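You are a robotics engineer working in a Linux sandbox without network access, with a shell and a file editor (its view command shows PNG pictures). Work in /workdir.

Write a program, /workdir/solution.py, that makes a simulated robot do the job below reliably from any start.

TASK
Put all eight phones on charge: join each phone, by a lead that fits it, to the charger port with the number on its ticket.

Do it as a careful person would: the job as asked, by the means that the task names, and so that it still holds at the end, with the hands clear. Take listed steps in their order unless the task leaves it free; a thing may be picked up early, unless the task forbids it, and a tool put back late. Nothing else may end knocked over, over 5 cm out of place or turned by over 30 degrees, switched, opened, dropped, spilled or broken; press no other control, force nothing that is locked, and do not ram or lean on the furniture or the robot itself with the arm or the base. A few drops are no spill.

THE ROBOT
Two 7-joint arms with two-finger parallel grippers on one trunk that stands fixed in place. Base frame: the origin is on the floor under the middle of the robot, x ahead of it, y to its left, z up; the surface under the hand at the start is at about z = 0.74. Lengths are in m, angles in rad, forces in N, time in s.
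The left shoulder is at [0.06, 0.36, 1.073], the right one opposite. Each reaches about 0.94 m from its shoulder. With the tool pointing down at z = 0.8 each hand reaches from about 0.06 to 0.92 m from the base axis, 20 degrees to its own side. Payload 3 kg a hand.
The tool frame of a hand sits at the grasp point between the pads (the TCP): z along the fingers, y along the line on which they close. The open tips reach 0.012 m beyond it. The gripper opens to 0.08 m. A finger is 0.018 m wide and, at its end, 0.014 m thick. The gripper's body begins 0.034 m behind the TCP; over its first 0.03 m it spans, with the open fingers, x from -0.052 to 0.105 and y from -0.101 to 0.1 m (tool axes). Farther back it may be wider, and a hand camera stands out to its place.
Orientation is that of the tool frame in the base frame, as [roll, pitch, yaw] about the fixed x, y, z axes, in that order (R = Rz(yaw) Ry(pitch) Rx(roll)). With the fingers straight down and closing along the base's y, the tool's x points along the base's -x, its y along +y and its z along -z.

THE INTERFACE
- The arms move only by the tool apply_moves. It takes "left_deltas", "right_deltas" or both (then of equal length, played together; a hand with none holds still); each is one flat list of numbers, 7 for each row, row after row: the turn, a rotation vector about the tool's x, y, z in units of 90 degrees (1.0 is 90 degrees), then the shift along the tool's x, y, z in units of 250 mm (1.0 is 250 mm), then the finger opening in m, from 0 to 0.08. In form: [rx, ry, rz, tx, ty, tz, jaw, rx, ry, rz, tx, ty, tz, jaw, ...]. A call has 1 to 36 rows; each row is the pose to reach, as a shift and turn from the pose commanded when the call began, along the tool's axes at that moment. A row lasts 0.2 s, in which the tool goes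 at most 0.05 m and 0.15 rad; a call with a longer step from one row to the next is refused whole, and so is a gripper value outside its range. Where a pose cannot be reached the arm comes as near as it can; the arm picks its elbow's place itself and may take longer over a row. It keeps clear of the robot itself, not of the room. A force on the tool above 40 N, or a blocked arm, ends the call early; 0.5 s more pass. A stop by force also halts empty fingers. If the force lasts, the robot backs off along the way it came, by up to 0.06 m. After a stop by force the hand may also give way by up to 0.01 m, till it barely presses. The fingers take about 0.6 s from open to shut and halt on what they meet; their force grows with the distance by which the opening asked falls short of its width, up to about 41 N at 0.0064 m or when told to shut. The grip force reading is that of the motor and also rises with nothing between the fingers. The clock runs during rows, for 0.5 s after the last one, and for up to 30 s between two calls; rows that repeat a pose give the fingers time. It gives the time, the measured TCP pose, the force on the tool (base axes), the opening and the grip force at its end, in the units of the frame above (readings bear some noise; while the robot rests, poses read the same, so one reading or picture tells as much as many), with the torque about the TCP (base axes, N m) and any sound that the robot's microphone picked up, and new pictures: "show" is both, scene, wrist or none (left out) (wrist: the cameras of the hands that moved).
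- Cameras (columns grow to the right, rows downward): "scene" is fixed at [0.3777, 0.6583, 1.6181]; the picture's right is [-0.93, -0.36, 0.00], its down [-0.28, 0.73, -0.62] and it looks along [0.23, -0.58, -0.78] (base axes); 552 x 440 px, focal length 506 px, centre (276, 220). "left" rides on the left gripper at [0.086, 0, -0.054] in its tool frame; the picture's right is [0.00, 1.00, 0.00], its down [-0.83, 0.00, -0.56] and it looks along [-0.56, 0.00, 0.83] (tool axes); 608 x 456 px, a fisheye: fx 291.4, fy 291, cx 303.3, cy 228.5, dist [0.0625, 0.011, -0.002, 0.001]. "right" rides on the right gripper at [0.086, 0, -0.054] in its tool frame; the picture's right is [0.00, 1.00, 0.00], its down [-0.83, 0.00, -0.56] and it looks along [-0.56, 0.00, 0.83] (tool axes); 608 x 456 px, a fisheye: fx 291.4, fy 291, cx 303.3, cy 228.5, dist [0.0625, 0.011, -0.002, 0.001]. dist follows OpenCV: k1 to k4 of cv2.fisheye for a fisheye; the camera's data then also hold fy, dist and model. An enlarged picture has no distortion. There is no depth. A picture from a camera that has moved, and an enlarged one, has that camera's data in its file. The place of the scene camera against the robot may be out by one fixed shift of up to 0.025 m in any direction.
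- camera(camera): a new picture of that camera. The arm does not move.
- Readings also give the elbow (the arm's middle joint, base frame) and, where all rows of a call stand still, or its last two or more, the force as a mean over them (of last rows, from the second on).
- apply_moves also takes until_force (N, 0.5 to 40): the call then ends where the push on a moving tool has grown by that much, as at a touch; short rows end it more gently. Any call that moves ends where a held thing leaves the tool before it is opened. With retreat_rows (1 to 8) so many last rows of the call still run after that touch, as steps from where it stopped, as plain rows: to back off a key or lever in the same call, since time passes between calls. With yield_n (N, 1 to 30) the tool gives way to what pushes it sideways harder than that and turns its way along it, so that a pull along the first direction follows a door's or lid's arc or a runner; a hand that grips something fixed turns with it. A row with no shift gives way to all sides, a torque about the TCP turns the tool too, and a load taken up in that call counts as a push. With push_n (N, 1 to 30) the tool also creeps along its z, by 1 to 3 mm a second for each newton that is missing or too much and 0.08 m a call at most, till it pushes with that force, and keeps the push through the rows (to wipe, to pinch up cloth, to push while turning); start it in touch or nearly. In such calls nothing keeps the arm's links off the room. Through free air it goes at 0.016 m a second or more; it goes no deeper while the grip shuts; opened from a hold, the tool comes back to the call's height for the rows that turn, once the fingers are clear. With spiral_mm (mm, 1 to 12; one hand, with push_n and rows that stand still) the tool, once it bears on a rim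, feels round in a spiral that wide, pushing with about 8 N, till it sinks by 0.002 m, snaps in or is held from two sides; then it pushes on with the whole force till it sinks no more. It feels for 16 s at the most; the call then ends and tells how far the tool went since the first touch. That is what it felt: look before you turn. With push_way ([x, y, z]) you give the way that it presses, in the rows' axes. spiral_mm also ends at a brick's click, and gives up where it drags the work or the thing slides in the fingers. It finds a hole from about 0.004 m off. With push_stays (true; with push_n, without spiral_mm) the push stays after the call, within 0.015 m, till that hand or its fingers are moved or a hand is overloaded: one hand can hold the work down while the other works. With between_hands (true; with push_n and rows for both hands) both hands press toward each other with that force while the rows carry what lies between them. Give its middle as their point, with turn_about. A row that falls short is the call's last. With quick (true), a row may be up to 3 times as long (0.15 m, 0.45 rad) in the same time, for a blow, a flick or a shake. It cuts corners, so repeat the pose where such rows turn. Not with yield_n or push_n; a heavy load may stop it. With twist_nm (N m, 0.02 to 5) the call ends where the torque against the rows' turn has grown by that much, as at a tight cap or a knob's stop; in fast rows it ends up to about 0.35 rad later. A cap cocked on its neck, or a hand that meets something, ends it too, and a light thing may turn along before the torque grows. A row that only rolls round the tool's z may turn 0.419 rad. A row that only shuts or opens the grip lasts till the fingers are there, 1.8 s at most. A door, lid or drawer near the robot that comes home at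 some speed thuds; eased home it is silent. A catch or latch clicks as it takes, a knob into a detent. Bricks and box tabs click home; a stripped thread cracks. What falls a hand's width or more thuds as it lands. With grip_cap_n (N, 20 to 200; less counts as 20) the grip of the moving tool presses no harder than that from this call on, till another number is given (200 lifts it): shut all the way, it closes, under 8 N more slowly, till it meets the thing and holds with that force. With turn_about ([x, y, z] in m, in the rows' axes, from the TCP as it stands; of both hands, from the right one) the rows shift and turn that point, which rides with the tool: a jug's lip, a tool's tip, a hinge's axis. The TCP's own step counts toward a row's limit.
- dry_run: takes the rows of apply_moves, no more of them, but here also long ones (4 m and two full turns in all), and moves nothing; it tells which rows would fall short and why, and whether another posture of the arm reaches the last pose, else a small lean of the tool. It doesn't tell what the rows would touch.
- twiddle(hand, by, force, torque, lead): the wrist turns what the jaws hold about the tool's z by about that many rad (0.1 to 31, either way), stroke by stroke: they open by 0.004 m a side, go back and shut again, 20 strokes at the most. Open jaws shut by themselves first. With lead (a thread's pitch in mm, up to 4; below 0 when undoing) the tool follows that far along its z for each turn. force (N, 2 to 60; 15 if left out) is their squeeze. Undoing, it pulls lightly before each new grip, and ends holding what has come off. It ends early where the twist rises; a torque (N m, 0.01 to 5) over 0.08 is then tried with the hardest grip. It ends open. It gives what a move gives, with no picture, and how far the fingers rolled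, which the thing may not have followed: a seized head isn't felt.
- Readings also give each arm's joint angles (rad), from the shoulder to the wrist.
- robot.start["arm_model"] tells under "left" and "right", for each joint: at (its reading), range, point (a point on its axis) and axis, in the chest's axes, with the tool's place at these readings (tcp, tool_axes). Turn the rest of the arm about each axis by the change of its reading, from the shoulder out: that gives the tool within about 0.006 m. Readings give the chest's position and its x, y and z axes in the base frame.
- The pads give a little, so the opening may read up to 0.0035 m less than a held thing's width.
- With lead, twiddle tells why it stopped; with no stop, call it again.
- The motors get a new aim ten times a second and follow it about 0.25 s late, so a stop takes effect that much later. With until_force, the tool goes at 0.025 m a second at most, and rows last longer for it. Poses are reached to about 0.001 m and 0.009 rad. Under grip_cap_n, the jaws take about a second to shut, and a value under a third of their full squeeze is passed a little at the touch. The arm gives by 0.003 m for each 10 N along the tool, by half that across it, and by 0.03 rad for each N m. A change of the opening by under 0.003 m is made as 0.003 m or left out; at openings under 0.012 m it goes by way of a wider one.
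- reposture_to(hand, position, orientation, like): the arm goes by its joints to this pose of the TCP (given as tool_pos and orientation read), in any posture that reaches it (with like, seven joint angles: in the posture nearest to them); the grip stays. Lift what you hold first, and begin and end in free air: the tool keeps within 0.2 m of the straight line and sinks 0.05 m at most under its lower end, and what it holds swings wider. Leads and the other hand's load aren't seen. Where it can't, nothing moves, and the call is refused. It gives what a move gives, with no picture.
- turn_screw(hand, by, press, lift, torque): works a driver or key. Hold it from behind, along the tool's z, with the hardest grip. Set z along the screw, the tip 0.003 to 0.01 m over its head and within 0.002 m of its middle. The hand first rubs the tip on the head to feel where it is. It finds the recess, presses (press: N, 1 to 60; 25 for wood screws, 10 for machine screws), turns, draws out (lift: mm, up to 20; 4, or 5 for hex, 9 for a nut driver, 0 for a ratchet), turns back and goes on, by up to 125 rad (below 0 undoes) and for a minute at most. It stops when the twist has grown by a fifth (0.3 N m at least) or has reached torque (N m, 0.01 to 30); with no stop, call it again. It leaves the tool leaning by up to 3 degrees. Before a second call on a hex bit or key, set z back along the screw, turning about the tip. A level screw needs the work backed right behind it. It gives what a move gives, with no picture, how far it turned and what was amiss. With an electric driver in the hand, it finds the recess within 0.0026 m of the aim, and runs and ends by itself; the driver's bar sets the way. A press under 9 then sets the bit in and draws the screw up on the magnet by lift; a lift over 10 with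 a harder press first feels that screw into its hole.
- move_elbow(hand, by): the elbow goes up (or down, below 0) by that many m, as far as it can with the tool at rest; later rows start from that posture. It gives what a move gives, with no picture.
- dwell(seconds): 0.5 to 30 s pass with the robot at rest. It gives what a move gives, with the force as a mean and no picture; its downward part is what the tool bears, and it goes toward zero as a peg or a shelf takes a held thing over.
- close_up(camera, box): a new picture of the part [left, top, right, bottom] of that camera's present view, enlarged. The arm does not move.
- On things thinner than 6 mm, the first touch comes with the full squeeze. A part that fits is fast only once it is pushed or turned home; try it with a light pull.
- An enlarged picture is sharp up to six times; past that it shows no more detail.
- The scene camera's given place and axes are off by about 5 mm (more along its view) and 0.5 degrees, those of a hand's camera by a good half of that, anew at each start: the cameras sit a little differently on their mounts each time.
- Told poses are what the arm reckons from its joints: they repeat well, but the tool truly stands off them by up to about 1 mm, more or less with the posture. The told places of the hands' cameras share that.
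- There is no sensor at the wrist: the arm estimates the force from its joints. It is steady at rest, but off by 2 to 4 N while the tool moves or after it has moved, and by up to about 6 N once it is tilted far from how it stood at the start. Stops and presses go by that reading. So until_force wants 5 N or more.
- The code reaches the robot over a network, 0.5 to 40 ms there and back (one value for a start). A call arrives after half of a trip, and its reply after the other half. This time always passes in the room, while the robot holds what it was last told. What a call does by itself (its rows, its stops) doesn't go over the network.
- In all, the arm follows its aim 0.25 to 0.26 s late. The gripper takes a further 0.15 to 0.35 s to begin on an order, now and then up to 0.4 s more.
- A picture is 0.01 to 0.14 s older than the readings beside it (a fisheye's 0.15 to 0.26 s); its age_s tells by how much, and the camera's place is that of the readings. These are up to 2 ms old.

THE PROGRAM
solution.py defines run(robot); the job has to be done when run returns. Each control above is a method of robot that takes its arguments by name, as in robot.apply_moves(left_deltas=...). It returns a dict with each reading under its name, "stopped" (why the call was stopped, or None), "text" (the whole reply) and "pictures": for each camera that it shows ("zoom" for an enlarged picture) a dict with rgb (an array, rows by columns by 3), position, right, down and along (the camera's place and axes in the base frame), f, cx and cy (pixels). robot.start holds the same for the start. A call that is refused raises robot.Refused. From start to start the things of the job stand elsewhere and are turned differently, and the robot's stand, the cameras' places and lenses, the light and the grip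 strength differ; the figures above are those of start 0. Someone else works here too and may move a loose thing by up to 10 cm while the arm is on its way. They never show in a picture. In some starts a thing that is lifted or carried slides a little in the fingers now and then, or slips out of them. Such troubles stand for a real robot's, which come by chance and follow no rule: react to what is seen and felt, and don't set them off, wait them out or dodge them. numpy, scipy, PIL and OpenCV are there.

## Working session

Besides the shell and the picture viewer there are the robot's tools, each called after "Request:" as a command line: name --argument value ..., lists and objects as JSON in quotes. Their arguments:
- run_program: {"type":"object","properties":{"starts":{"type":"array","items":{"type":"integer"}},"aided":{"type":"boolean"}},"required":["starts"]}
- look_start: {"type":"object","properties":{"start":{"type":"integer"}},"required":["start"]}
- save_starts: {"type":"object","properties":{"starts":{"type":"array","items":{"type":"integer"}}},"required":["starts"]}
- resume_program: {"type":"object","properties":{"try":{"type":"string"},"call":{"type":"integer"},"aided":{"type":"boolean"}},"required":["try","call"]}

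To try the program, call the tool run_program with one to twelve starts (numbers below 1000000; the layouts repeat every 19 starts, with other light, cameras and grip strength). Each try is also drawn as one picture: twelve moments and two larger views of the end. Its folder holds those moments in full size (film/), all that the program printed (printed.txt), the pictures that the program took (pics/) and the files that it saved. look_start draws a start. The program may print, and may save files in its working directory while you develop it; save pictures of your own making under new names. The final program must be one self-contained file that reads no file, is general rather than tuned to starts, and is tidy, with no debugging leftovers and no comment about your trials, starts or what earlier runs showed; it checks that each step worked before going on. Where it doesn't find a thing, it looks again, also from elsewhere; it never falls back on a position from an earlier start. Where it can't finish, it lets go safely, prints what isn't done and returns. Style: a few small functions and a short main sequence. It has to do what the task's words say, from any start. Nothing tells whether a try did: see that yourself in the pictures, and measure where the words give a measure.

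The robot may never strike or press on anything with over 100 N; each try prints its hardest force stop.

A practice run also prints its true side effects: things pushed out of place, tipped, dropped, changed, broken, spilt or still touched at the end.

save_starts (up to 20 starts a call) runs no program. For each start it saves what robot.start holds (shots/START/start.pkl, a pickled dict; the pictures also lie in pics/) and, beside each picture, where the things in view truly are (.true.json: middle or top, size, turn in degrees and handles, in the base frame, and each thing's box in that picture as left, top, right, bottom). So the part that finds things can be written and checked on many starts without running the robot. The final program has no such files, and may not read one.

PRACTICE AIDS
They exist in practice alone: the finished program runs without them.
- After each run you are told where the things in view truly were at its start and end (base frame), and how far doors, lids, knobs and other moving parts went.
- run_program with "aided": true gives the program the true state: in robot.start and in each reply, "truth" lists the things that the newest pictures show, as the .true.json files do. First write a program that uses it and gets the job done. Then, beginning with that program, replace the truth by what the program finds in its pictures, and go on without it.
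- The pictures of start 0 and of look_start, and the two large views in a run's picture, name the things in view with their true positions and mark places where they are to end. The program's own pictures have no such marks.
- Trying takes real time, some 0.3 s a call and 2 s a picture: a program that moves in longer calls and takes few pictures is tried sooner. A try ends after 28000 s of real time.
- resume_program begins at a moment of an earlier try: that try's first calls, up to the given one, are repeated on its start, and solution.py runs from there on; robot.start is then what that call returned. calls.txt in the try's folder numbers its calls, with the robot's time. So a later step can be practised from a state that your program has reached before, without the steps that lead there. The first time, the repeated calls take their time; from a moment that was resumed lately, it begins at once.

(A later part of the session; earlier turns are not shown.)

Request:
run_program --starts '[2,1,6,11]'

```text
start 2: the program ran to its end; ended at 439 s after 292 calls; force stops 0; side effects: none; picture: runs/028_start2/film.png
truly, at the start (base frame, m): short white lead middle [0.449, 0.317, 0.744]; white usb a plug middle [0.608, 0.315, 0.744], turned -93.0 degrees; white usb c plug middle [0.539, 0.29, 0.744], turned -95.0 degrees; short white lead middle [0.396, -0.32, 0.743]; white usb a plug middle [0.556, -0.298, 0.744], turned -83.0 degrees; white usb c plug middle [0.487, -0.333, 0.743], turned -88.0 degrees; short black lead middle [0.368, 0.449, 0.742]; black usb a plug middle [0.525, 0.42, 0.744], turned -105.0 degrees; black round plug middle [0.454, 0.406, 0.745], turned -105.0 degrees; short white lead middle [0.469, -0.333, 0.742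]; white usb a plug middle [0.628, -0.305, 0.744], turned -85.0 degrees; white usb c plug middle [0.559, -0.345, 0.743], turned -82.0 degrees; short white lead middle [0.419, 0.343, 0.744]; white usb a plug middle [0.568, 0.379, 0.744], turned -90.0 degrees; white usb c plug middle [0.52, 0.335, 0.745], turned -81.0 degrees; short black lead middle [0.403, -0.238, 0.742]
truly, at the end (base frame, m): short white lead middle [0.443, 0.283, 0.744]; white usb a plug middle [0.593, 0.317, 0.744], turned -93.0 degrees; white usb c plug middle [0.539, 0.288, 0.744], turned -82.0 degrees; short white lead middle [0.411, -0.081, 0.789]; white usb a plug middle [0.585, -0.041, 0.876], turned -90.0 degrees; white usb c plug middle [0.374, -0.24, 0.745], turned -166.0 degrees; short black lead middle [0.457, 0.174, 0.788]; black usb a plug middle [0.585, 0.055, 0.876], turned -90.0 degrees; black round plug middle [0.459, 0.341, 0.747], turned -45.0 degrees; short white lead middle [0.466, -0.34, 0.742]; white usb a plug middle [0.625, -0.306, 0.744], turned -81.0 degrees; white usb c plug middle [0.556, -0.351, 0.743], turned -76.0 degrees; short white lead middle [0.413, 0.287, 0.745]; white usb a plug middle [0.545, 0.367, 0.744], turned -63.0 degrees; white usb c plug middle [0.502, 0.326, 0.744], turned -66.0 degrees; short black lead middle [0.403, -0.238, 0.742]

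start 1: the program ran to its end; ended at 430 s after 286 calls; force stops 0; side effects: none; picture: runs/028_start1/film.png
truly, at the start (base frame, m): short white lead middle [0.6, 0.298, 0.743]; white usb a plug middle [0.76, 0.283, 0.744], turned -98.0 degrees; white usb c plug middle [0.689, 0.3, 0.745], turned -85.0 degrees; short white lead middle [0.55, -0.315, 0.742]; white usb a plug middle [0.708, -0.3, 0.744], turned -89.0 degrees; white usb c plug middle [0.643, -0.332, 0.743], turned -89.0 degrees; short black lead middle [0.496, 0.385, 0.741]; black usb a plug middle [0.648, 0.421, 0.744], turned -82.0 degrees; black round plug middle [0.595, 0.384, 0.745], turned -84.0 degrees; short white lead middle [0.67, -0.429, 0.742]; white usb a plug middle [0.832, -0.431, 0.744], turned -92.0 degrees; white usb c plug middle [0.756, -0.463, 0.743], turned -89.0 degrees; short white lead middle [0.632, 0.372, 0.742]; white usb a plug middle [0.792, 0.368, 0.744], turned -96.0 degrees; white usb c plug middle [0.722, 0.344, 0.743], turned -96.0 degrees; short black lead middle [0.588, -0.198, 0.754]
truly, at the end (base frame, m): short white lead middle [0.598, 0.297, 0.743]; white usb a plug middle [0.758, 0.283, 0.744], turned -98.0 degrees; white usb c plug middle [0.686, 0.302, 0.745], turned -77.0 degrees; short white lead middle [0.623, -0.107, 0.805]; white usb a plug middle [0.785, -0.041, 0.876], turned -90.0 degrees; white usb c plug middle [0.662, -0.157, 0.819], turned -90.0 degrees; short black lead middle [0.651, 0.099, 0.81]; black usb a plug middle [0.785, 0.055, 0.876], turned -90.0 degrees; black round plug middle [0.664, 0.019, 0.822], turned -71.0 degrees; short white lead middle [0.683, -0.389, 0.743]; white usb a plug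 middle [0.83, -0.431, 0.744], turned -91.0 degrees; white usb c plug middle [0.749, -0.453, 0.743], turned -121.0 degrees; short white lead middle [0.622, 0.026, 0.805]; white usb a plug middle [0.785, -0.009, 0.876], turned -91.0 degrees; white usb c plug middle [0.662, 0.107, 0.819], turned 90.0 degrees; short black lead middle [0.588, -0.198, 0.754]

start 6: the program ran to its end; ended at 405 s after 275 calls; force stops 0; side effects: none; picture: runs/028_start6/film.png
truly, at the start (base frame, m): short white lead middle [0.439, 0.213, 0.743]; white usb a plug middle [0.597, 0.236, 0.744], turned -86.0 degrees; white usb c plug middle [0.533, 0.203, 0.743], turned -88.0 degrees; short white lead middle [0.508, -0.329, 0.742]; white usb a plug middle [0.664, -0.347, 0.744], turned -119.0 degrees; white usb c plug middle [0.59, -0.343, 0.743], turned -119.0 degrees; short black lead middle [0.392, 0.379, 0.742]; black usb a plug middle [0.548, 0.345, 0.744], turned -107.0 degrees; black round plug middle [0.476, 0.333, 0.745], turned -107.0 degrees; short white lead middle [0.403, -0.424, 0.742]; white usb a plug middle [0.562, -0.412, 0.744], turned -91.0 degrees; white usb c plug middle [0.495, -0.443, 0.743], turned -91.0 degrees; short white lead middle [0.492, 0.262, 0.743]; white usb a plug middle [0.64, 0.327, 0.744], turned -71.0 degrees; white usb c plug middle [0.583, 0.274, 0.743], turned -71.0 degrees; short black lead middle [0.34, -0.308, 0.741]
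truly, at the end (base frame, m): short white lead middle [0.471, -0.014, 0.811]; white usb a plug middle [0.635, -0.058, 0.876], turned -92.0 degrees; white usb c plug middle [0.512, 0.057, 0.819], turned 90.0 degrees; short white lead middle [0.508, -0.329, 0.742]; white usb a plug middle [0.664, -0.347, 0.744], turned -119.0 degrees; white usb c plug middle [0.59, -0.343, 0.743], turned -119.0 degrees; short black lead middle [0.514, 0.05, 0.809]; black usb a plug middle [0.635, 0.005, 0.876], turned -90.0 degrees; black round plug middle [0.514, -0.031, 0.822], turned -89.0 degrees; short white lead middle [0.479, -0.17, 0.821]; white usb a plug middle [0.635, -0.091, 0.876], turned -90.0 degrees; white usb c plug middle [0.512, -0.207, 0.82], turned -91.0 degrees; short white lead middle [0.455, 0.36, 0.742]; white usb a plug middle [0.611, 0.336, 0.744], turned -102.0 degrees; white usb c plug middle [0.545, 0.327, 0.743], turned -102.0 degrees; short black lead middle [0.34, -0.308, 0.741]

start 11: the program ran to its end; ended at 412 s after 283 calls; force stops 0; side effects: none; picture: runs/028_start11/film.png
truly, at the start (base frame, m): short white lead middle [0.468, 0.108, 0.742]; white usb a plug middle [0.624, 0.142, 0.744], turned -83.0 degrees; white usb c plug middle [0.563, 0.102, 0.743], turned -83.0 degrees; short white lead middle [0.456, -0.397, 0.742]; white usb a plug middle [0.615, -0.388, 0.744], turned -94.0 degrees; white usb c plug middle [0.548, -0.416, 0.743], turned -94.0 degrees; short black lead middle [0.419, 0.311, 0.742]; black usb a plug middle [0.577, 0.338, 0.744], turned -85.0 degrees; black round plug middle [0.515, 0.301, 0.745], turned -85.0 degrees; short white lead middle [0.416, -0.459, 0.742]; white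 usb a plug middle [0.575, -0.473, 0.744], turned -100.0 degrees; white usb c plug middle [0.504, -0.493, 0.743], turned -100.0 degrees; short white lead middle [0.448, 0.274, 0.742]; white usb a plug middle [0.607, 0.274, 0.744], turned -109.0 degrees; white usb c plug middle [0.534, 0.265, 0.743], turned -109.0 degrees; short black lead middle [0.382, -0.348, 0.742]
truly, at the end (base frame, m): short white lead middle [0.468, 0.108, 0.742]; white usb a plug middle [0.624, 0.142, 0.744], turned -83.0 degrees; white usb c plug middle [0.563, 0.102, 0.743], turned -83.0 degrees; short white lead middle [0.456, -0.397, 0.742]; white usb a plug middle [0.615, -0.388, 0.744], turned -94.0 degrees; white usb c plug middle [0.548, -0.416, 0.743], turned -94.0 degrees; short black lead middle [0.522, 0.083, 0.793]; black usb a plug middle [0.585, -0.045, 0.876], turned -90.0 degrees; black round plug middle [0.462, 0.257, 0.747], turned 17.0 degrees; short white lead middle [0.429, -0.22, 0.821]; white usb a plug middle [0.585, -0.141, 0.876], turned -90.0 degrees; white usb c plug middle [0.462, -0.256, 0.819], turned -91.0 degrees; short white lead middle [0.439, -0.059, 0.81]; white usb a plug middle [0.585, -0.109, 0.876], turned -90.0 degrees; white usb c plug middle [0.462, 0.007, 0.819], turned -90.0 degrees; short black lead middle [0.382, -0.348, 0.742]
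```

```bash
cd /workdir && python lg.py 028 && wc -l src/*.py
```

```text
##### 028_start1

#8 t78 AC,AC,AC,Ar GRIP(0.07,0.45,0.16) A s0.57 w15.1 h0.13+0.45 #11 IN20
#13 t121 AC,AC,AC,A*r GRIP(0.11,0.41,1.36) r p-0.10 s0.37 dn2.7 w8.7 #15 L1.0 IN21
#17 t160 AC,AC,AC GRIP(0.21,0.39,-0.1) A w15.1 h0.1+0.39 #20 IN40
#22 t202 AC,AC,A*C GRIP(0.07,0.34,1.35) C p-0.09 w10.8 #24 L-0.4 IN41
#27 t244 AC,AC,AC,Ar GRIP(0.13,-0.27,0.01) A sk0.7 w15.1 put
#29 t272 AC,AC,AC,Ar GRIP(0.10,-0.33,-0.16) A w15.1 h0.08-0.35 #32 IN50
#34 t315 AC,AC,A*C,Ar GRIP(0.04,-0.39,-1.89) C r0.68 p-0.08 w12.3 H hw6.1 rw11.1 #38 L0.2 IN51
#40 t384 AC,AC,Ar GRIP(0.25,-0.32,0.33) A w15.1 h0.11-0.36 #43 IN70 | Not on charge: tickets [3, 1, 7, 8, 6]
##### 028_start11

#8 t74 AC,AC,AC,Ar GRIP(0.23,0.40,-0.31) A w15.2 h0.1+0.39 #11 IN40
#13 t116 AC,AC,A*C,Ar GRIP(0.04,0.37,1.41) C r-0.19 w11.7 H hw6.2 rw11.3 #17 L-0.6 IN41
#19 t180 AC,AC,Ar GRIP(0.20,0.46,0.09) A s0.47 w15.2 h0.1+0.4 #22 IN20
#24 t222 AC,AC,A*r GRIP(0.09,0.38,2.04) r sk-0.1 r0.88 s0.35 w12.1 | again 12.1 | no grip on the plug alone
#27 t258 AC,AC,AC,Ar GRIP(0.20,-0.34,-0.18) A w15.2 h0.1-0.39 #30 IN50
#32 t299 AC,AC,A*C,Ar GRIP(0.07,-0.37,-1.65) C w11.3 #34 L0.2 IN51
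#36 t336 AC,AC,Ar GRIP(0.22,-0.40,0.14) A w15.2 h0.1-0.4 #39 IN70
#41 t376 AC,A*C,Ar GRIP(0.09,-0.39,-1.33) C w11.3 #43 L0.0 IN71 | Not on charge: tickets [2, 3, 1, 8, 6]
##### 028_start2

#8 t76 AC,AC,AC,Ar GRIP(0.15,0.45,-0.24) A s0.52 w15.0 h0.06+0.44 #11 NOSNAP8.1 NOSNAP8. H hw7.5 rw15.0 #15 IN20
#17 t159 AC,AC,AC,A*r GRIP(0.03,0.40,1.64) r r0.69 p-0.12 s0.31 dn1.4 w11.9 | again 11.9 | no grip on the plug alone
#19 t188 AC,AC,AC,A*r PULL(0.02,0.40,1.65) c16 0.05,0.29>-0.04,0.20 cw1.7
#21 t214 AC,AC,AC,A*r GRIP(-0.01,0.31,1.17) r r0.67 p-0.10 low1.5 s0.28 w11.9 #23 L1.2 NOSNAP3.3 NOSNAP3.2 #25 L2.2 H hw8.8 rw8.5 #28 L-0.4 NOSNAP3.3 NOSNAP3.3 | the round plug for ticket 2 did not snap in put
#31 t320 AC,AC,AC,Ar PULL(0.18,-0.27,0.13) c15 -0.01,-0.28>-0.02,-0.44 cw0.0 | no grip on the cable alone
#33 t340 AC,AC,AC,Ar PULL(0.18,-0.27,0.13) c14 -0.02,-0.28>0.00,-0.44 cw1.7
#35 t366 AC,AC,AC,Ar GRIP(0.13,-0.29,0.86) A dn2.8 w15.0 h0.09-0.36 #38 IN50
#40 t409 AC,AC,A*C,Ar PULL(0.06,-0.39,-1.72) c2 0.07,-0.32>-0.04,-0.20 cw2.0 | !! 436.9 right [ 0.1212 -0.0994  0.3602] None ['heard: thud'] | Not on charge: tickets [4, 2, 3, 1, 5, 7, 8, 6]
##### 028_start6

#8 t75 AC,AC,AC,Ar GRIP(0.12,0.42,-0.29) A s0.57 w15.2 h0.09+0.42 #11 IN20
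#13 t118 AC,AC,AC,A*r GRIP(0.06,0.39,2.04) r sk-0.1 r0.88 s0.37 w11.6 #15 L0.6 IN21
#17 t159 AC,AC,AC GRIP(0.17,0.31,0.08) A w15.2 h0.09+0.39 #20 IN40
#22 t201 AC,AC,A*C GRIP(0.09,0.35,1.36) C w10.8 #24 L-1.6 IN41
#27 t242 AC,AC,AC,Ar GRIP(0.14,-0.34,-0.01) A w15.2 h0.11-0.38 #30 IN50
#32 t286 AC,AC,A*C,Ar GRIP(0.08,-0.39,-1.65) C p0.08 w11.2 #34 L2.0 IN51
#36 t324 AC,AC,Ar GRIP(0.16,-0.43,-0.53) A w15.2 h0.1-0.4 #39 IN70
#41 t366 AC,A*C,Ar GRIP(0.10,-0.37,-1.68) C w10.8 #43 L-2.2 IN71 | Not on charge: tickets [3, 1, 8, 6]
   213 src/a_core.py
   182 src/b_rack.py
   185 src/c_plugs.py
   153 src/d_leads.py
    39 src/dev_log.py
    16 src/dev_main.py
   131 src/e_plan.py
    49 src/explore_base.py
   288 src/f_hands.py
   185 src/g_job.py
    69 src/x_exp1.py
    31 src/x_exp10.py
    38 src/x_exp11.py
    34 src/x_exp12.py
    44 src/x_exp13.py
    11 src/x_exp14.py
    16 src/x_exp2.py
    29 src/x_exp3.py
    14 src/x_exp4.py
    12 src/x_exp5.py
    12 src/x_exp6.py
    30 src/x_exp7.py
    18 src/x_exp8.py
    22 src/x_exp9.py
    55 src/x_help.py
     8 src/x_setup.py
    36 src/x_survey.py
  1920 total
```

```bash
cd /workdir && cat src/a_core.py src/b_rack.py
```

```text
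"""Put eight phones on charge: join each one to the charger port that its ticket names."""
from collections import namedtuple
from contextlib import suppress
from itertools import combinations, product

import numpy as np
import cv2
from scipy import ndimage
from scipy.optimize import least_squares, linear_sum_assignment, minimize
from scipy.spatial import cKDTree
from scipy.spatial.transform import Rotation

UP = np.array([0.0, 0.0, 1.0])
TABLE_Z = 0.74
FINGER_TIP = 0.012      # how far the fingers reach beyond the TCP
NEAR, FAR = 0.3, 0.79   # how near to and far from its shoulder an upright hand can work


class Failed(Exception):
    """A step did not work."""


# ---------------------------------------------------------------- geometry

def turn(yaw=0.0, pitch=0.0, roll=0.0):
    """Axes of a thing that heads along yaw, with its nose raised by pitch."""
    return Rotation.from_euler('xyz', [roll, -pitch, yaw]).as_matrix()


def tool_axes(yaw=0.0, pitch=0.0, roll=0.0):
    """Fingers down, camera looking along yaw; pitch leans the finger tips that way."""
    return turn(yaw, pitch, roll) @ np.diag([-1.0, 1.0, -1.0])


def wrap(angle):
    return (angle + np.pi) % (2 * np.pi) - np.pi


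def flat(points):
    """Places on the table as complex numbers."""
    return np.asarray(points)[..., :2] @ [1, 1j]


def spot(place, z=0.0):
    return np.stack([place.real, place.imag, z + 0 * place.real], axis=-1)


def ramp(value, low, high):
    return np.clip((value - low) / (high - low), 0, 1)


def plane(origin, down, across, rows, cols):
    """A grid of points in space: origin + rows * down + cols * across."""
    return (np.asarray(origin) + np.multiply.outer(rows, down)[:, None]
            + np.multiply.outer(cols, across)[None])


def span(half, step):
    n = round(half / step)
    return np.arange(-n, n + 1) * step


def peak(score):
    """Row and column of the highest score, to a fraction of a cell."""
    index = np.unravel_index(np.argmax(score), score.shape)
    place = np.array(index, float)
    for axis, i in enumerate(index):
        if 0 < i < score.shape[axis] - 1:
            a, b, c = np.moveaxis(score, axis, -1)[index[:axis] + index[axis + 1:]][i - 1:i + 2]
            place[axis] += 0.5 * (a - c) / min(a - 2 * b + c, -1e-9)
    return place


# ---------------------------------------------------------------- cameras and arms

class View:
    """An enlarged (pinhole) picture of a hand's camera, with the mount's error taken out."""

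    def __init__(self, picture, arm):
        self.rgb = np.ascontiguousarray(picture['rgb'])
        self.f = float(picture['f'])
        self.centre = np.array([picture['cx'], picture['cy']]) - 0.5
        self.told_pos, self.told_axes = arm.camera_pose(picture)
        self.correct(arm.mount_error)

    def correct(self, mount_error):
        self.pos = self.told_pos + self.told_axes @ mount_error[:3]
        self.axes = self.told_axes @ Rotation.from_rotvec(mount_error[3:]).as_matrix()

    def project(self, points):
        local = (points - self.pos) @ self.axes
        return local[..., :2] / np.maximum(local[..., 2:], 1e-6) * self.f + self.centre

    def inset(self, points):
        """How many pixels inside the picture's border points show."""
        pixels = self.project(points)
        return np.minimum(pixels, np.array(self.rgb.shape[1::-1]) - 1 - pixels).min(axis=-1)

    def sees(self, points, margin=0):
        return self.inset(points) >= margin

    def sample(self, grid):
        """The colours seen at a grid of points in space."""
        pixels = self.project(grid).astype(np.float32)
        return cv2.remap(self.rgb, pixels[..., 0], pixels[..., 1], cv2.INTER_LINEAR,
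                         borderMode=cv2.BORDER_REPLICATE).astype(np.float32)


class Arm:
    """One arm with its gripper and camera. Poses are in the frame set by use_frame, at first the base frame."""

    def __init__(self, robot, name, sounds):
        self.robot, self.name, self.side = robot, name, 1 if name == 'left' else -1
        self.reply, self.lens = robot.start, robot.start['pictures'][name]
        self.jaw, self.sounds, self.posture = 0.08, sounds, list(robot.start[name + '_joint angles'])
        self.use_frame(np.zeros(3), np.eye(3))
        pos, axes = self.camera_pose(self.lens)
        self.mount_pos, self.mount_axes = self.axes.T @ (pos - self.pos), self.axes.T @ axes
        self.mount_error = np.zeros(6)

    def use_frame(self, origin, axes):
        self.origin, self.frame = origin, axes
        self.shoulder = flat(([0.06, self.side * 0.36, 0] - origin) @ axes)
        self.read(self.reply)

    def camera_pose(self, picture):
        axes = Rotation.from_matrix(np.array([picture['right'], picture['down'], picture['along']], float).T)
        return (picture['position'] - self.origin) @ self.frame, self.frame.T @ axes.as_matrix()

    def read(self, reply):
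        self.reply = reply
        self.pos = (reply[self.name + '_tool_pos'] - self.origin) @ self.frame
        self.axes = self.frame.T @ Rotation.from_euler('xyz', reply[self.name + '_orientation']).as_matrix()
        self.force = reply[self.name + '_force'] @ self.frame  # dev
        self.width = reply[self.name + '_width']
        return reply

    def reachable(self, pos):
        """The nearest place to pos that is not too close to the shoulder."""
        out, least = flat(pos) - self.shoulder, NEAR - 0.02 + 0.025 * ramp(pos[2] + self.origin[2] - TABLE_Z, 0.03, 0.12)
        return spot(self.shoulder + out * max(least / abs(out), 1), pos[2])

    def play(self, rows, **options):
        """Run rows of (turn, shift), given in the frame's axes from the present pose."""
        deltas = [[*(spin @ self.axes / (np.pi / 2)), *(shift @ self.axes / 0.25), self.jaw] for spin, shift in rows]
        return self.read(self.listen(self.robot.apply_moves(**{self.name + '_deltas': np.ravel(deltas).tolist()}, **options)))

    def move(self, pos, axes=None, step=0.035, rest=0, **options):
        """Go straight to a pose, at most step m a row, then stand still for rest rows; gives whether nothing stopped it."""
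        spin = np.zeros(3) if axes is None else Rotation.from_matrix(axes @ self.axes.T).as_rotvec()
        if abs(np.angle(flat(-self.axes[:, 0])) + spin[2]) > np.pi:     # the short way round would overturn the wrist
            return self.move((self.pos + pos) / 2, tool_axes(), step) and self.move(pos, axes, step, rest, **options)
        count = int(max(np.linalg.norm(pos - self.pos) / step, np.linalg.norm(spin) / 0.13)) + 1
        shares = (np.minimum(np.arange(1, count + rest + 1), count) / count)[:36]
        rows = [(spin * s, self.reachable(self.pos + s * (pos - self.pos)) - self.pos) for s in shares]
        return not self.play(rows, **options)['stopped'] and (shares[-1] == 1 or self.move(pos, axes, step, rest, **options))

    def go(self, pos, axes=None, **options):
        """Move through free air, and fail unless the hand gets there."""
        pos = self.reachable(pos)
        arrived = self.move(pos, axes, **options) and np.linalg.norm(self.pos - pos) < 0.01
        if not arrived or (axes is not None and Rotation.from_matrix(axes @ self.axes.T).magnitude() > 0.1):
            raise Failed(f'the {self.name} hand did not get to {np.round(pos, 3)}: {self.reply["stopped"] or "out of reach"}')

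    def rise(self, height):
        if self.pos[2] < height - 0.005:
            self.move(spot(flat(self.pos), height))

    def unwind(self):
        """Bring the elbow back upright where it has swung aside, and open it where it is folded shut."""
        joints, out = self.name + '_joint angles', flat(self.pos) - self.shoulder
        if self.reply[joints][3] > 3:
            self.move(self.pos + spot(0.04 * out / abs(out)))
        if abs(self.reply[joints][2]) > 0.7:
            with suppress(self.robot.Refused):
                self.read(self.robot.reposture_to(hand=self.name, position=list(self.reply[self.name + '_tool_pos']),
                                                  orientation=list(self.reply[self.name + '_orientation']), like=self.posture))

    def listen(self, reply):
        self.sounds += [line for line in reply['text'].splitlines() if line.startswith('heard')]
        return reply

    def heard(self, sound):
        """Whether this sound has come since it was last asked for."""
        count, self.sounds[:] = len(self.sounds), [line for line in self.sounds if sound not in line]
        return len(self.sounds) < count

    def grip(self, opening):
        self.jaw = float(opening)
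        self.move(self.pos, rest=3)

    def holds(self, width):
        """Whether the fingers are shut on a thing about this wide."""
        return self.jaw == 0 and -0.0022 < self.width - width < 0.0004

    def pixels(self, points):
        """Where points lie in the hand camera's present fisheye view."""
        local = (points - self.pos - self.axes @ self.mount_pos) @ (self.axes @ self.mount_axes)
        radius = np.maximum(np.hypot(local[:, 0], local[:, 1]), 1e-9)
        angle = np.arctan2(radius, local[:, 2])
        bent = angle * np.polyval([*self.lens['dist'][::-1], 1.0], angle ** 2)
        return local[:, :2] * (bent / radius)[:, None] * self.lens['f'] + [self.lens['cx'], self.lens['cy']]

    def look(self, points, margin=0.0):
        """An enlarged picture that takes in these points, with a margin in m round them."""
        corners = margin * np.vstack([np.eye(3), -np.eye(3)])
        pixels = self.pixels((np.reshape(points, (-1, 1, 3)) + corners).reshape(-1, 3))
        size = np.array(self.lens['rgb'].shape[1::-1])
        low = np.clip(pixels.min(0), 0, size - 40)
        high = np.clip(pixels.max(0), low + 40, size)
        reply = self.listen(self.robot.close_up(camera=self.name, box=[*low.tolist(), *high.tolist()]))
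        return View(reply['pictures']['zoom'], self)


# ---------------------------------------------------------------- the rack

# Rack frame: origin on the table under the middle of the lower row of phone ports, x into the ports.
SLOTS = np.array([[x, y, z] for x, z in ((0.0, 0.024), (0.1, 0.074)) for y in (0.132, 0.044, -0.044, -0.132)])
TICKET_AT = np.array([0.0365, 0.0, 0.0115])     # from a slot's floor under the port
PORT_HEIGHTS = {'C': 0.0053, 'round': 0.0077}   # over a slot's floor
PORT_SIZES = {'C': (0.0099, 0.0037), 'round': (0.0069, 0.0069), 'A': (0.0127, 0.0052)}
CHARGER_PORTS = np.array([[0.222, 0.112 - 0.032 * i, 0.136] for i in range(8)])
DIGITS = """
..###..  .#####.  .#####.  ...###.  .#####.  ..####.  #######  .#####.
#####..  ###.###  ###.###  ...###.  ###....  .##.###  ....###  ###.###
#..##..  ##...##  .#...##  ..####.  ##.....  ##.....  ....##.  ##...##
...##..  ....###  ....##.  .##.##.  ######.  ##.##..  ....##.  .##.##.
...##..  ...###.  ..####.  .#..##.  ###.###  #######  ...##..  .#####.
...##..  ..###..  .....##  ##..##.  .....##  ##...##  ..##...  ##...##
...##..  .##....  ##...##  #######  .....##  ##...##  ..##...  ##...##
..###..  #######  ###.###  ....##.  ###.###  .##.###  ..##...  ###.###
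#######  #######  .#####.  ....##.  .#####.  ..####.  .###...  .#####.
"""


def ticket_colour(rgb):
    """High on the pale yellow of a ticket."""
    pale = np.minimum(rgb[..., 0], rgb[..., 1])
    return pale * np.clip((pale - rgb[..., 2]) / (0.12 * pale + 1) + 0.3, 0.2, 1) * np.clip(rgb[..., 2] / (0.5 * pale + 1), 0, 1)


def find_rack(view):
    """The rack's origin and yaw, roughly, from the two rows of tickets; None if they don't show."""
    step = 0.003
    xs, ys = np.arange(0.2, 0.95, step), np.arange(-0.55, 0.55, step)
    tickets = SLOTS + TICKET_AT
    maps = {}
    for z in set(tickets[:, 2]):
        grid = plane([0, 0, TABLE_Z + z], [1, 0, 0], [0, 1, 0], xs, ys)
        colour = ticket_colour(view.sample(grid)) * view.sees(grid)
        maps[z] = np.sqrt(np.maximum(cv2.blur(colour, (13, 13)) - cv2.blur(colour, (21, 21)), 0))
    best = (0, None, None)
    for yaw in span(0.3, 0.03):
        total = sum(ndimage.shift(maps[z], -(turn(yaw) @ [x, y, 0])[:2] / step, order=0) for x, y, z in tickets)
        if total.max() > best[0]:
            row, col = peak(total)
            best = (total.max(), np.array([xs[0] + row * step, ys[0] + col * step, TABLE_Z]), yaw)
    return best


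def ticket_corners(view, middle):
    """The corners of the ticket near middle, on the level of middle; None if it isn't plainly seen."""
    step = 0.0005
    grid = plane(middle, [1, 0, 0], [0, 1, 0], span(0.04, step), span(0.04, step))
    colour = ticket_colour(view.sample(grid))
    paper = colour > 0.6 * np.percentile(colour[50:110, 50:110], 80)
    labels, _ = ndimage.label(ndimage.binary_opening(ndimage.binary_fill_holes(paper), iterations=5))
    if not labels[80, 80]:
        return None
    box = cv2.boxPoints(cv2.minAreaRect(np.argwhere(labels == labels[80, 80]).astype(np.float32)))
    lines, offsets = [], span(4, 0.25)
    for a, b in zip(box, np.roll(box, -1, 0)):
        out = np.array([b[1] - a[1], a[0] - b[0]]) / np.linalg.norm(b - a)
        out *= np.sign(out @ (a - box.mean(0)))
        strip = plane(a, b - a, out, np.linspace(0.1, 0.9, 30), offsets)
        drop = -np.gradient(ndimage.map_coordinates(colour, strip.transpose(2, 0, 1), order=1), axis=1)
        drop = np.maximum(drop - 0.4 * drop.max(1, keepdims=True), 0) + 1e-9
        edge = strip[:, len(offsets) // 2] + np.outer(drop @ offsets / drop.sum(1), out)
        dx, dy, x, y = cv2.fitLine(edge.astype(np.float32), cv2.DIST_HUBER, 0.3, 0.01, 0.01).ravel()
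        lines.append([-dy, dx, dy * x - dx * y])
    crossings = np.cross(lines, np.roll(lines, -1, 0))
    local = (crossings[:, :2] / crossings[:, 2:] - 80) * step
    local = local[np.argsort(np.arctan2(*(local - local.mean(0)).T[::-1]))]
    corners = middle + np.c_[local, np.zeros(4)]
    sides = np.linalg.norm(local - np.roll(local, 1, 0), axis=1)
    return corners if np.all(abs(sides - 0.0415) < 0.004) and view.sees(corners, 3).all() else None


def fit_mounts(sightings):
    """Both cameras' mount errors and the tickets' corners, from (hand, view, ticket, corners) sightings."""
    hand, ticket = (np.array([s[i] for s in sightings]) for i in (0, 2))
    pos, axes = np.array([s[1].told_pos for s in sightings]), np.array([s[1].told_axes for s in sightings])
    rays = np.array([(s[3] - s[1].pos) @ s[1].axes for s in sightings])
    rays /= np.linalg.norm(rays, axis=2, keepdims=True)

    def misses(x):
        errors, corners = x[:12].reshape(2, 6), x[12:].reshape(8, 4, 3)
        local = (corners[ticket] - pos[:, None]) @ axes - errors[hand, None, :3]
        local = local @ Rotation.from_rotvec(errors[:, 3:]).as_matrix()[hand]
        return np.r_[np.cross(rays, local).ravel(), 0.03 * x[:12]]

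    guess = [np.median([s[3] for s in sightings if s[2] == i], axis=0) for i in range(8)]
    fit = least_squares(misses, np.r_[np.zeros(12), np.ravel(guess)], loss='soft_l1', f_scale=0.0002, x_scale=0.001)
    return fit.x[:12].reshape(2, 6), fit.x[12:].reshape(8, 4, 3)


def glyph(ink):
    """The largest mark in a picture, cut out and scaled for comparing."""
    labels, _ = ndimage.label(ink)
    rows, cols = np.nonzero(labels == np.argmax(np.bincount(labels[labels > 0])))
    mark = np.float32(ink[rows.min():rows.max() + 1, cols.min():cols.max() + 1])
    mark = cv2.GaussianBlur(cv2.resize(mark, (16, 24), interpolation=cv2.INTER_AREA), (0, 0), 1.0)
    return ((mark - mark.mean()) / np.linalg.norm(mark - mark.mean())).ravel()


def ticket_glyph(view, corners):
    up, left = (corners[1] + corners[2]) / 2 - corners.mean(0), (corners[2] + corners[3]) / 2 - corners.mean(0)
    grey = view.sample(plane(corners.mean(0), -up, -left, np.linspace(-0.55, 0.92, 74), span(0.7, 0.02))).mean(-1)
    return glyph(grey < np.mean(np.percentile(grey, [5, 90])))


def read_tickets(glyphs):
    """The numbers 1 to 8, shared out among the tickets' glyphs by their likeness."""
    drawn = np.array([[c == '#' for c in row] for row in DIGITS.split()]).reshape(9, 8, 7)
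    digits = [glyph(np.kron(drawn[:, n], np.ones((4, 4))) > 0) for n in range(8)]
    return linear_sum_assignment(np.array(glyphs) @ np.array(digits).T, maximize=True)[1] + 1


def find_port(view, guess, name):
    """The middle of a port of this kind on the upright face through guess, and how plainly it shows."""
    step, (width, height) = 0.0001, PORT_SIZES[name]
    face = np.log(view.sample(plane(guess, UP, [0, 1, 0], span(0.014, step), span(0.014, step))).min(-1) + 15)
    y, z = np.meshgrid(span(0.009, step), span(0.009, step))
    beside, above = abs(y) - width / 2, abs(z) - height / 2
    outside = np.hypot(y, z) - width / 2 if name == 'round' else np.maximum(beside, above)
    edge = outside * np.exp(-0.5 * (outside / 0.0003) ** 2)
    score = 1
    for side in ((beside > above) & (y > 0), (beside > above) & (y < 0), (beside <= above) & (z > 0), (beside <= above) & (z < 0)):
        bright, dark = np.maximum(edge * side, 0), np.maximum(-edge * side, 0)
        kernel = np.float32(bright / bright.sum() - dark / dark.sum())
        score = score * np.maximum(cv2.matchTemplate(face, kernel, cv2.TM_CCORR), 0) ** 0.25
    row, col = (peak(score) - 50) * step
    return guess + [0, col, row], score.max()


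def park(arm):
    """Take the hand up and out to its own side."""
    place = ([0.42, arm.side * 0.45, 1.1] - arm.origin) @ arm.frame
    arm.rise(place[2] - 0.1)
    arm.move(place, arm.frame.T @ tool_axes())


def locate_rack(arms):
    """Find the rack from above and make it the arms' frame."""
    left, right = arms
    park(right)
    for x, y, z in ((0.48, 0.0, 1.12), (0.42, 0.08, 1.2), (0.54, -0.05, 1.2)):
        left.move(np.array([x, y, z]), tool_axes(0, -0.15), rest=1)
        score, origin, yaw = find_rack(left.look([[0.33, 0.32, 0.78], [0.33, -0.38, 0.78], [0.8, 0.32, 0.8], [0.8, -0.38, 0.8]]))
        if score > 30:
            for arm in arms:
                arm.use_frame(origin, turn(yaw))
            return
    raise Failed('the rack of phones was not found')


def sight_tickets(arm):
    """Look at the tickets from several sides; gives (hand, view, ticket, corners) for each one plainly seen."""
    sightings = []
    for x, y, z, yaw, pitch, roll in ((0.08, 0.04, 0.24, 0, 0, 0), (0.06, 0.04, 0.22, -1.1, 0, 0), (0.06, 0.04, 0.22, 0, 0, 0.35),
                                      (0.06, 0, 0.22, 1, 0, 0), (0.03, 0.1, 0.17, 0, 0.2, 0), (0.06, 0.1, 0.2, 0, -0.25, -0.3)):
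        arm.move(np.array([x, arm.side * y, z]), tool_axes(arm.side * yaw, pitch, arm.side * roll), rest=2)
        view = arm.look(SLOTS + TICKET_AT, 0.03)
        for ticket, middle in enumerate(SLOTS + TICKET_AT):
            corners = ticket_corners(view, middle)
            if corners is not None:
                sightings.append((int(arm.side < 0), view, ticket, corners))
    park(arm)
    return sightings


def calibrate(arms):
    """Set both cameras and the rack's frame right by the tickets, and read the tickets' numbers."""
    sightings = sight_tickets(arms[0]) + sight_tickets(arms[1])
    if len({ticket for _, _, ticket, _ in sightings}) < 8:
        raise Failed('not all eight tickets were seen')
    errors, corners = fit_mounts(sightings)
    middles = corners.mean(1)
    skew = np.polyfit(middles[:, 1], (middles - SLOTS)[:, 0], 1)[0]
    offset = (middles - (SLOTS + TICKET_AT) @ turn(-skew).T).mean(0) * [1, 1, 0]
    for arm, error in zip(arms, errors):
        arm.mount_error = error
        arm.use_frame(arm.origin + arm.frame @ offset, arm.frame @ turn(-skew))
    return read_tickets([np.mean([ticket_glyph(view, seen) for _, view, i, seen in sightings if i == ticket], axis=0)
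                         for ticket in range(8)])
```

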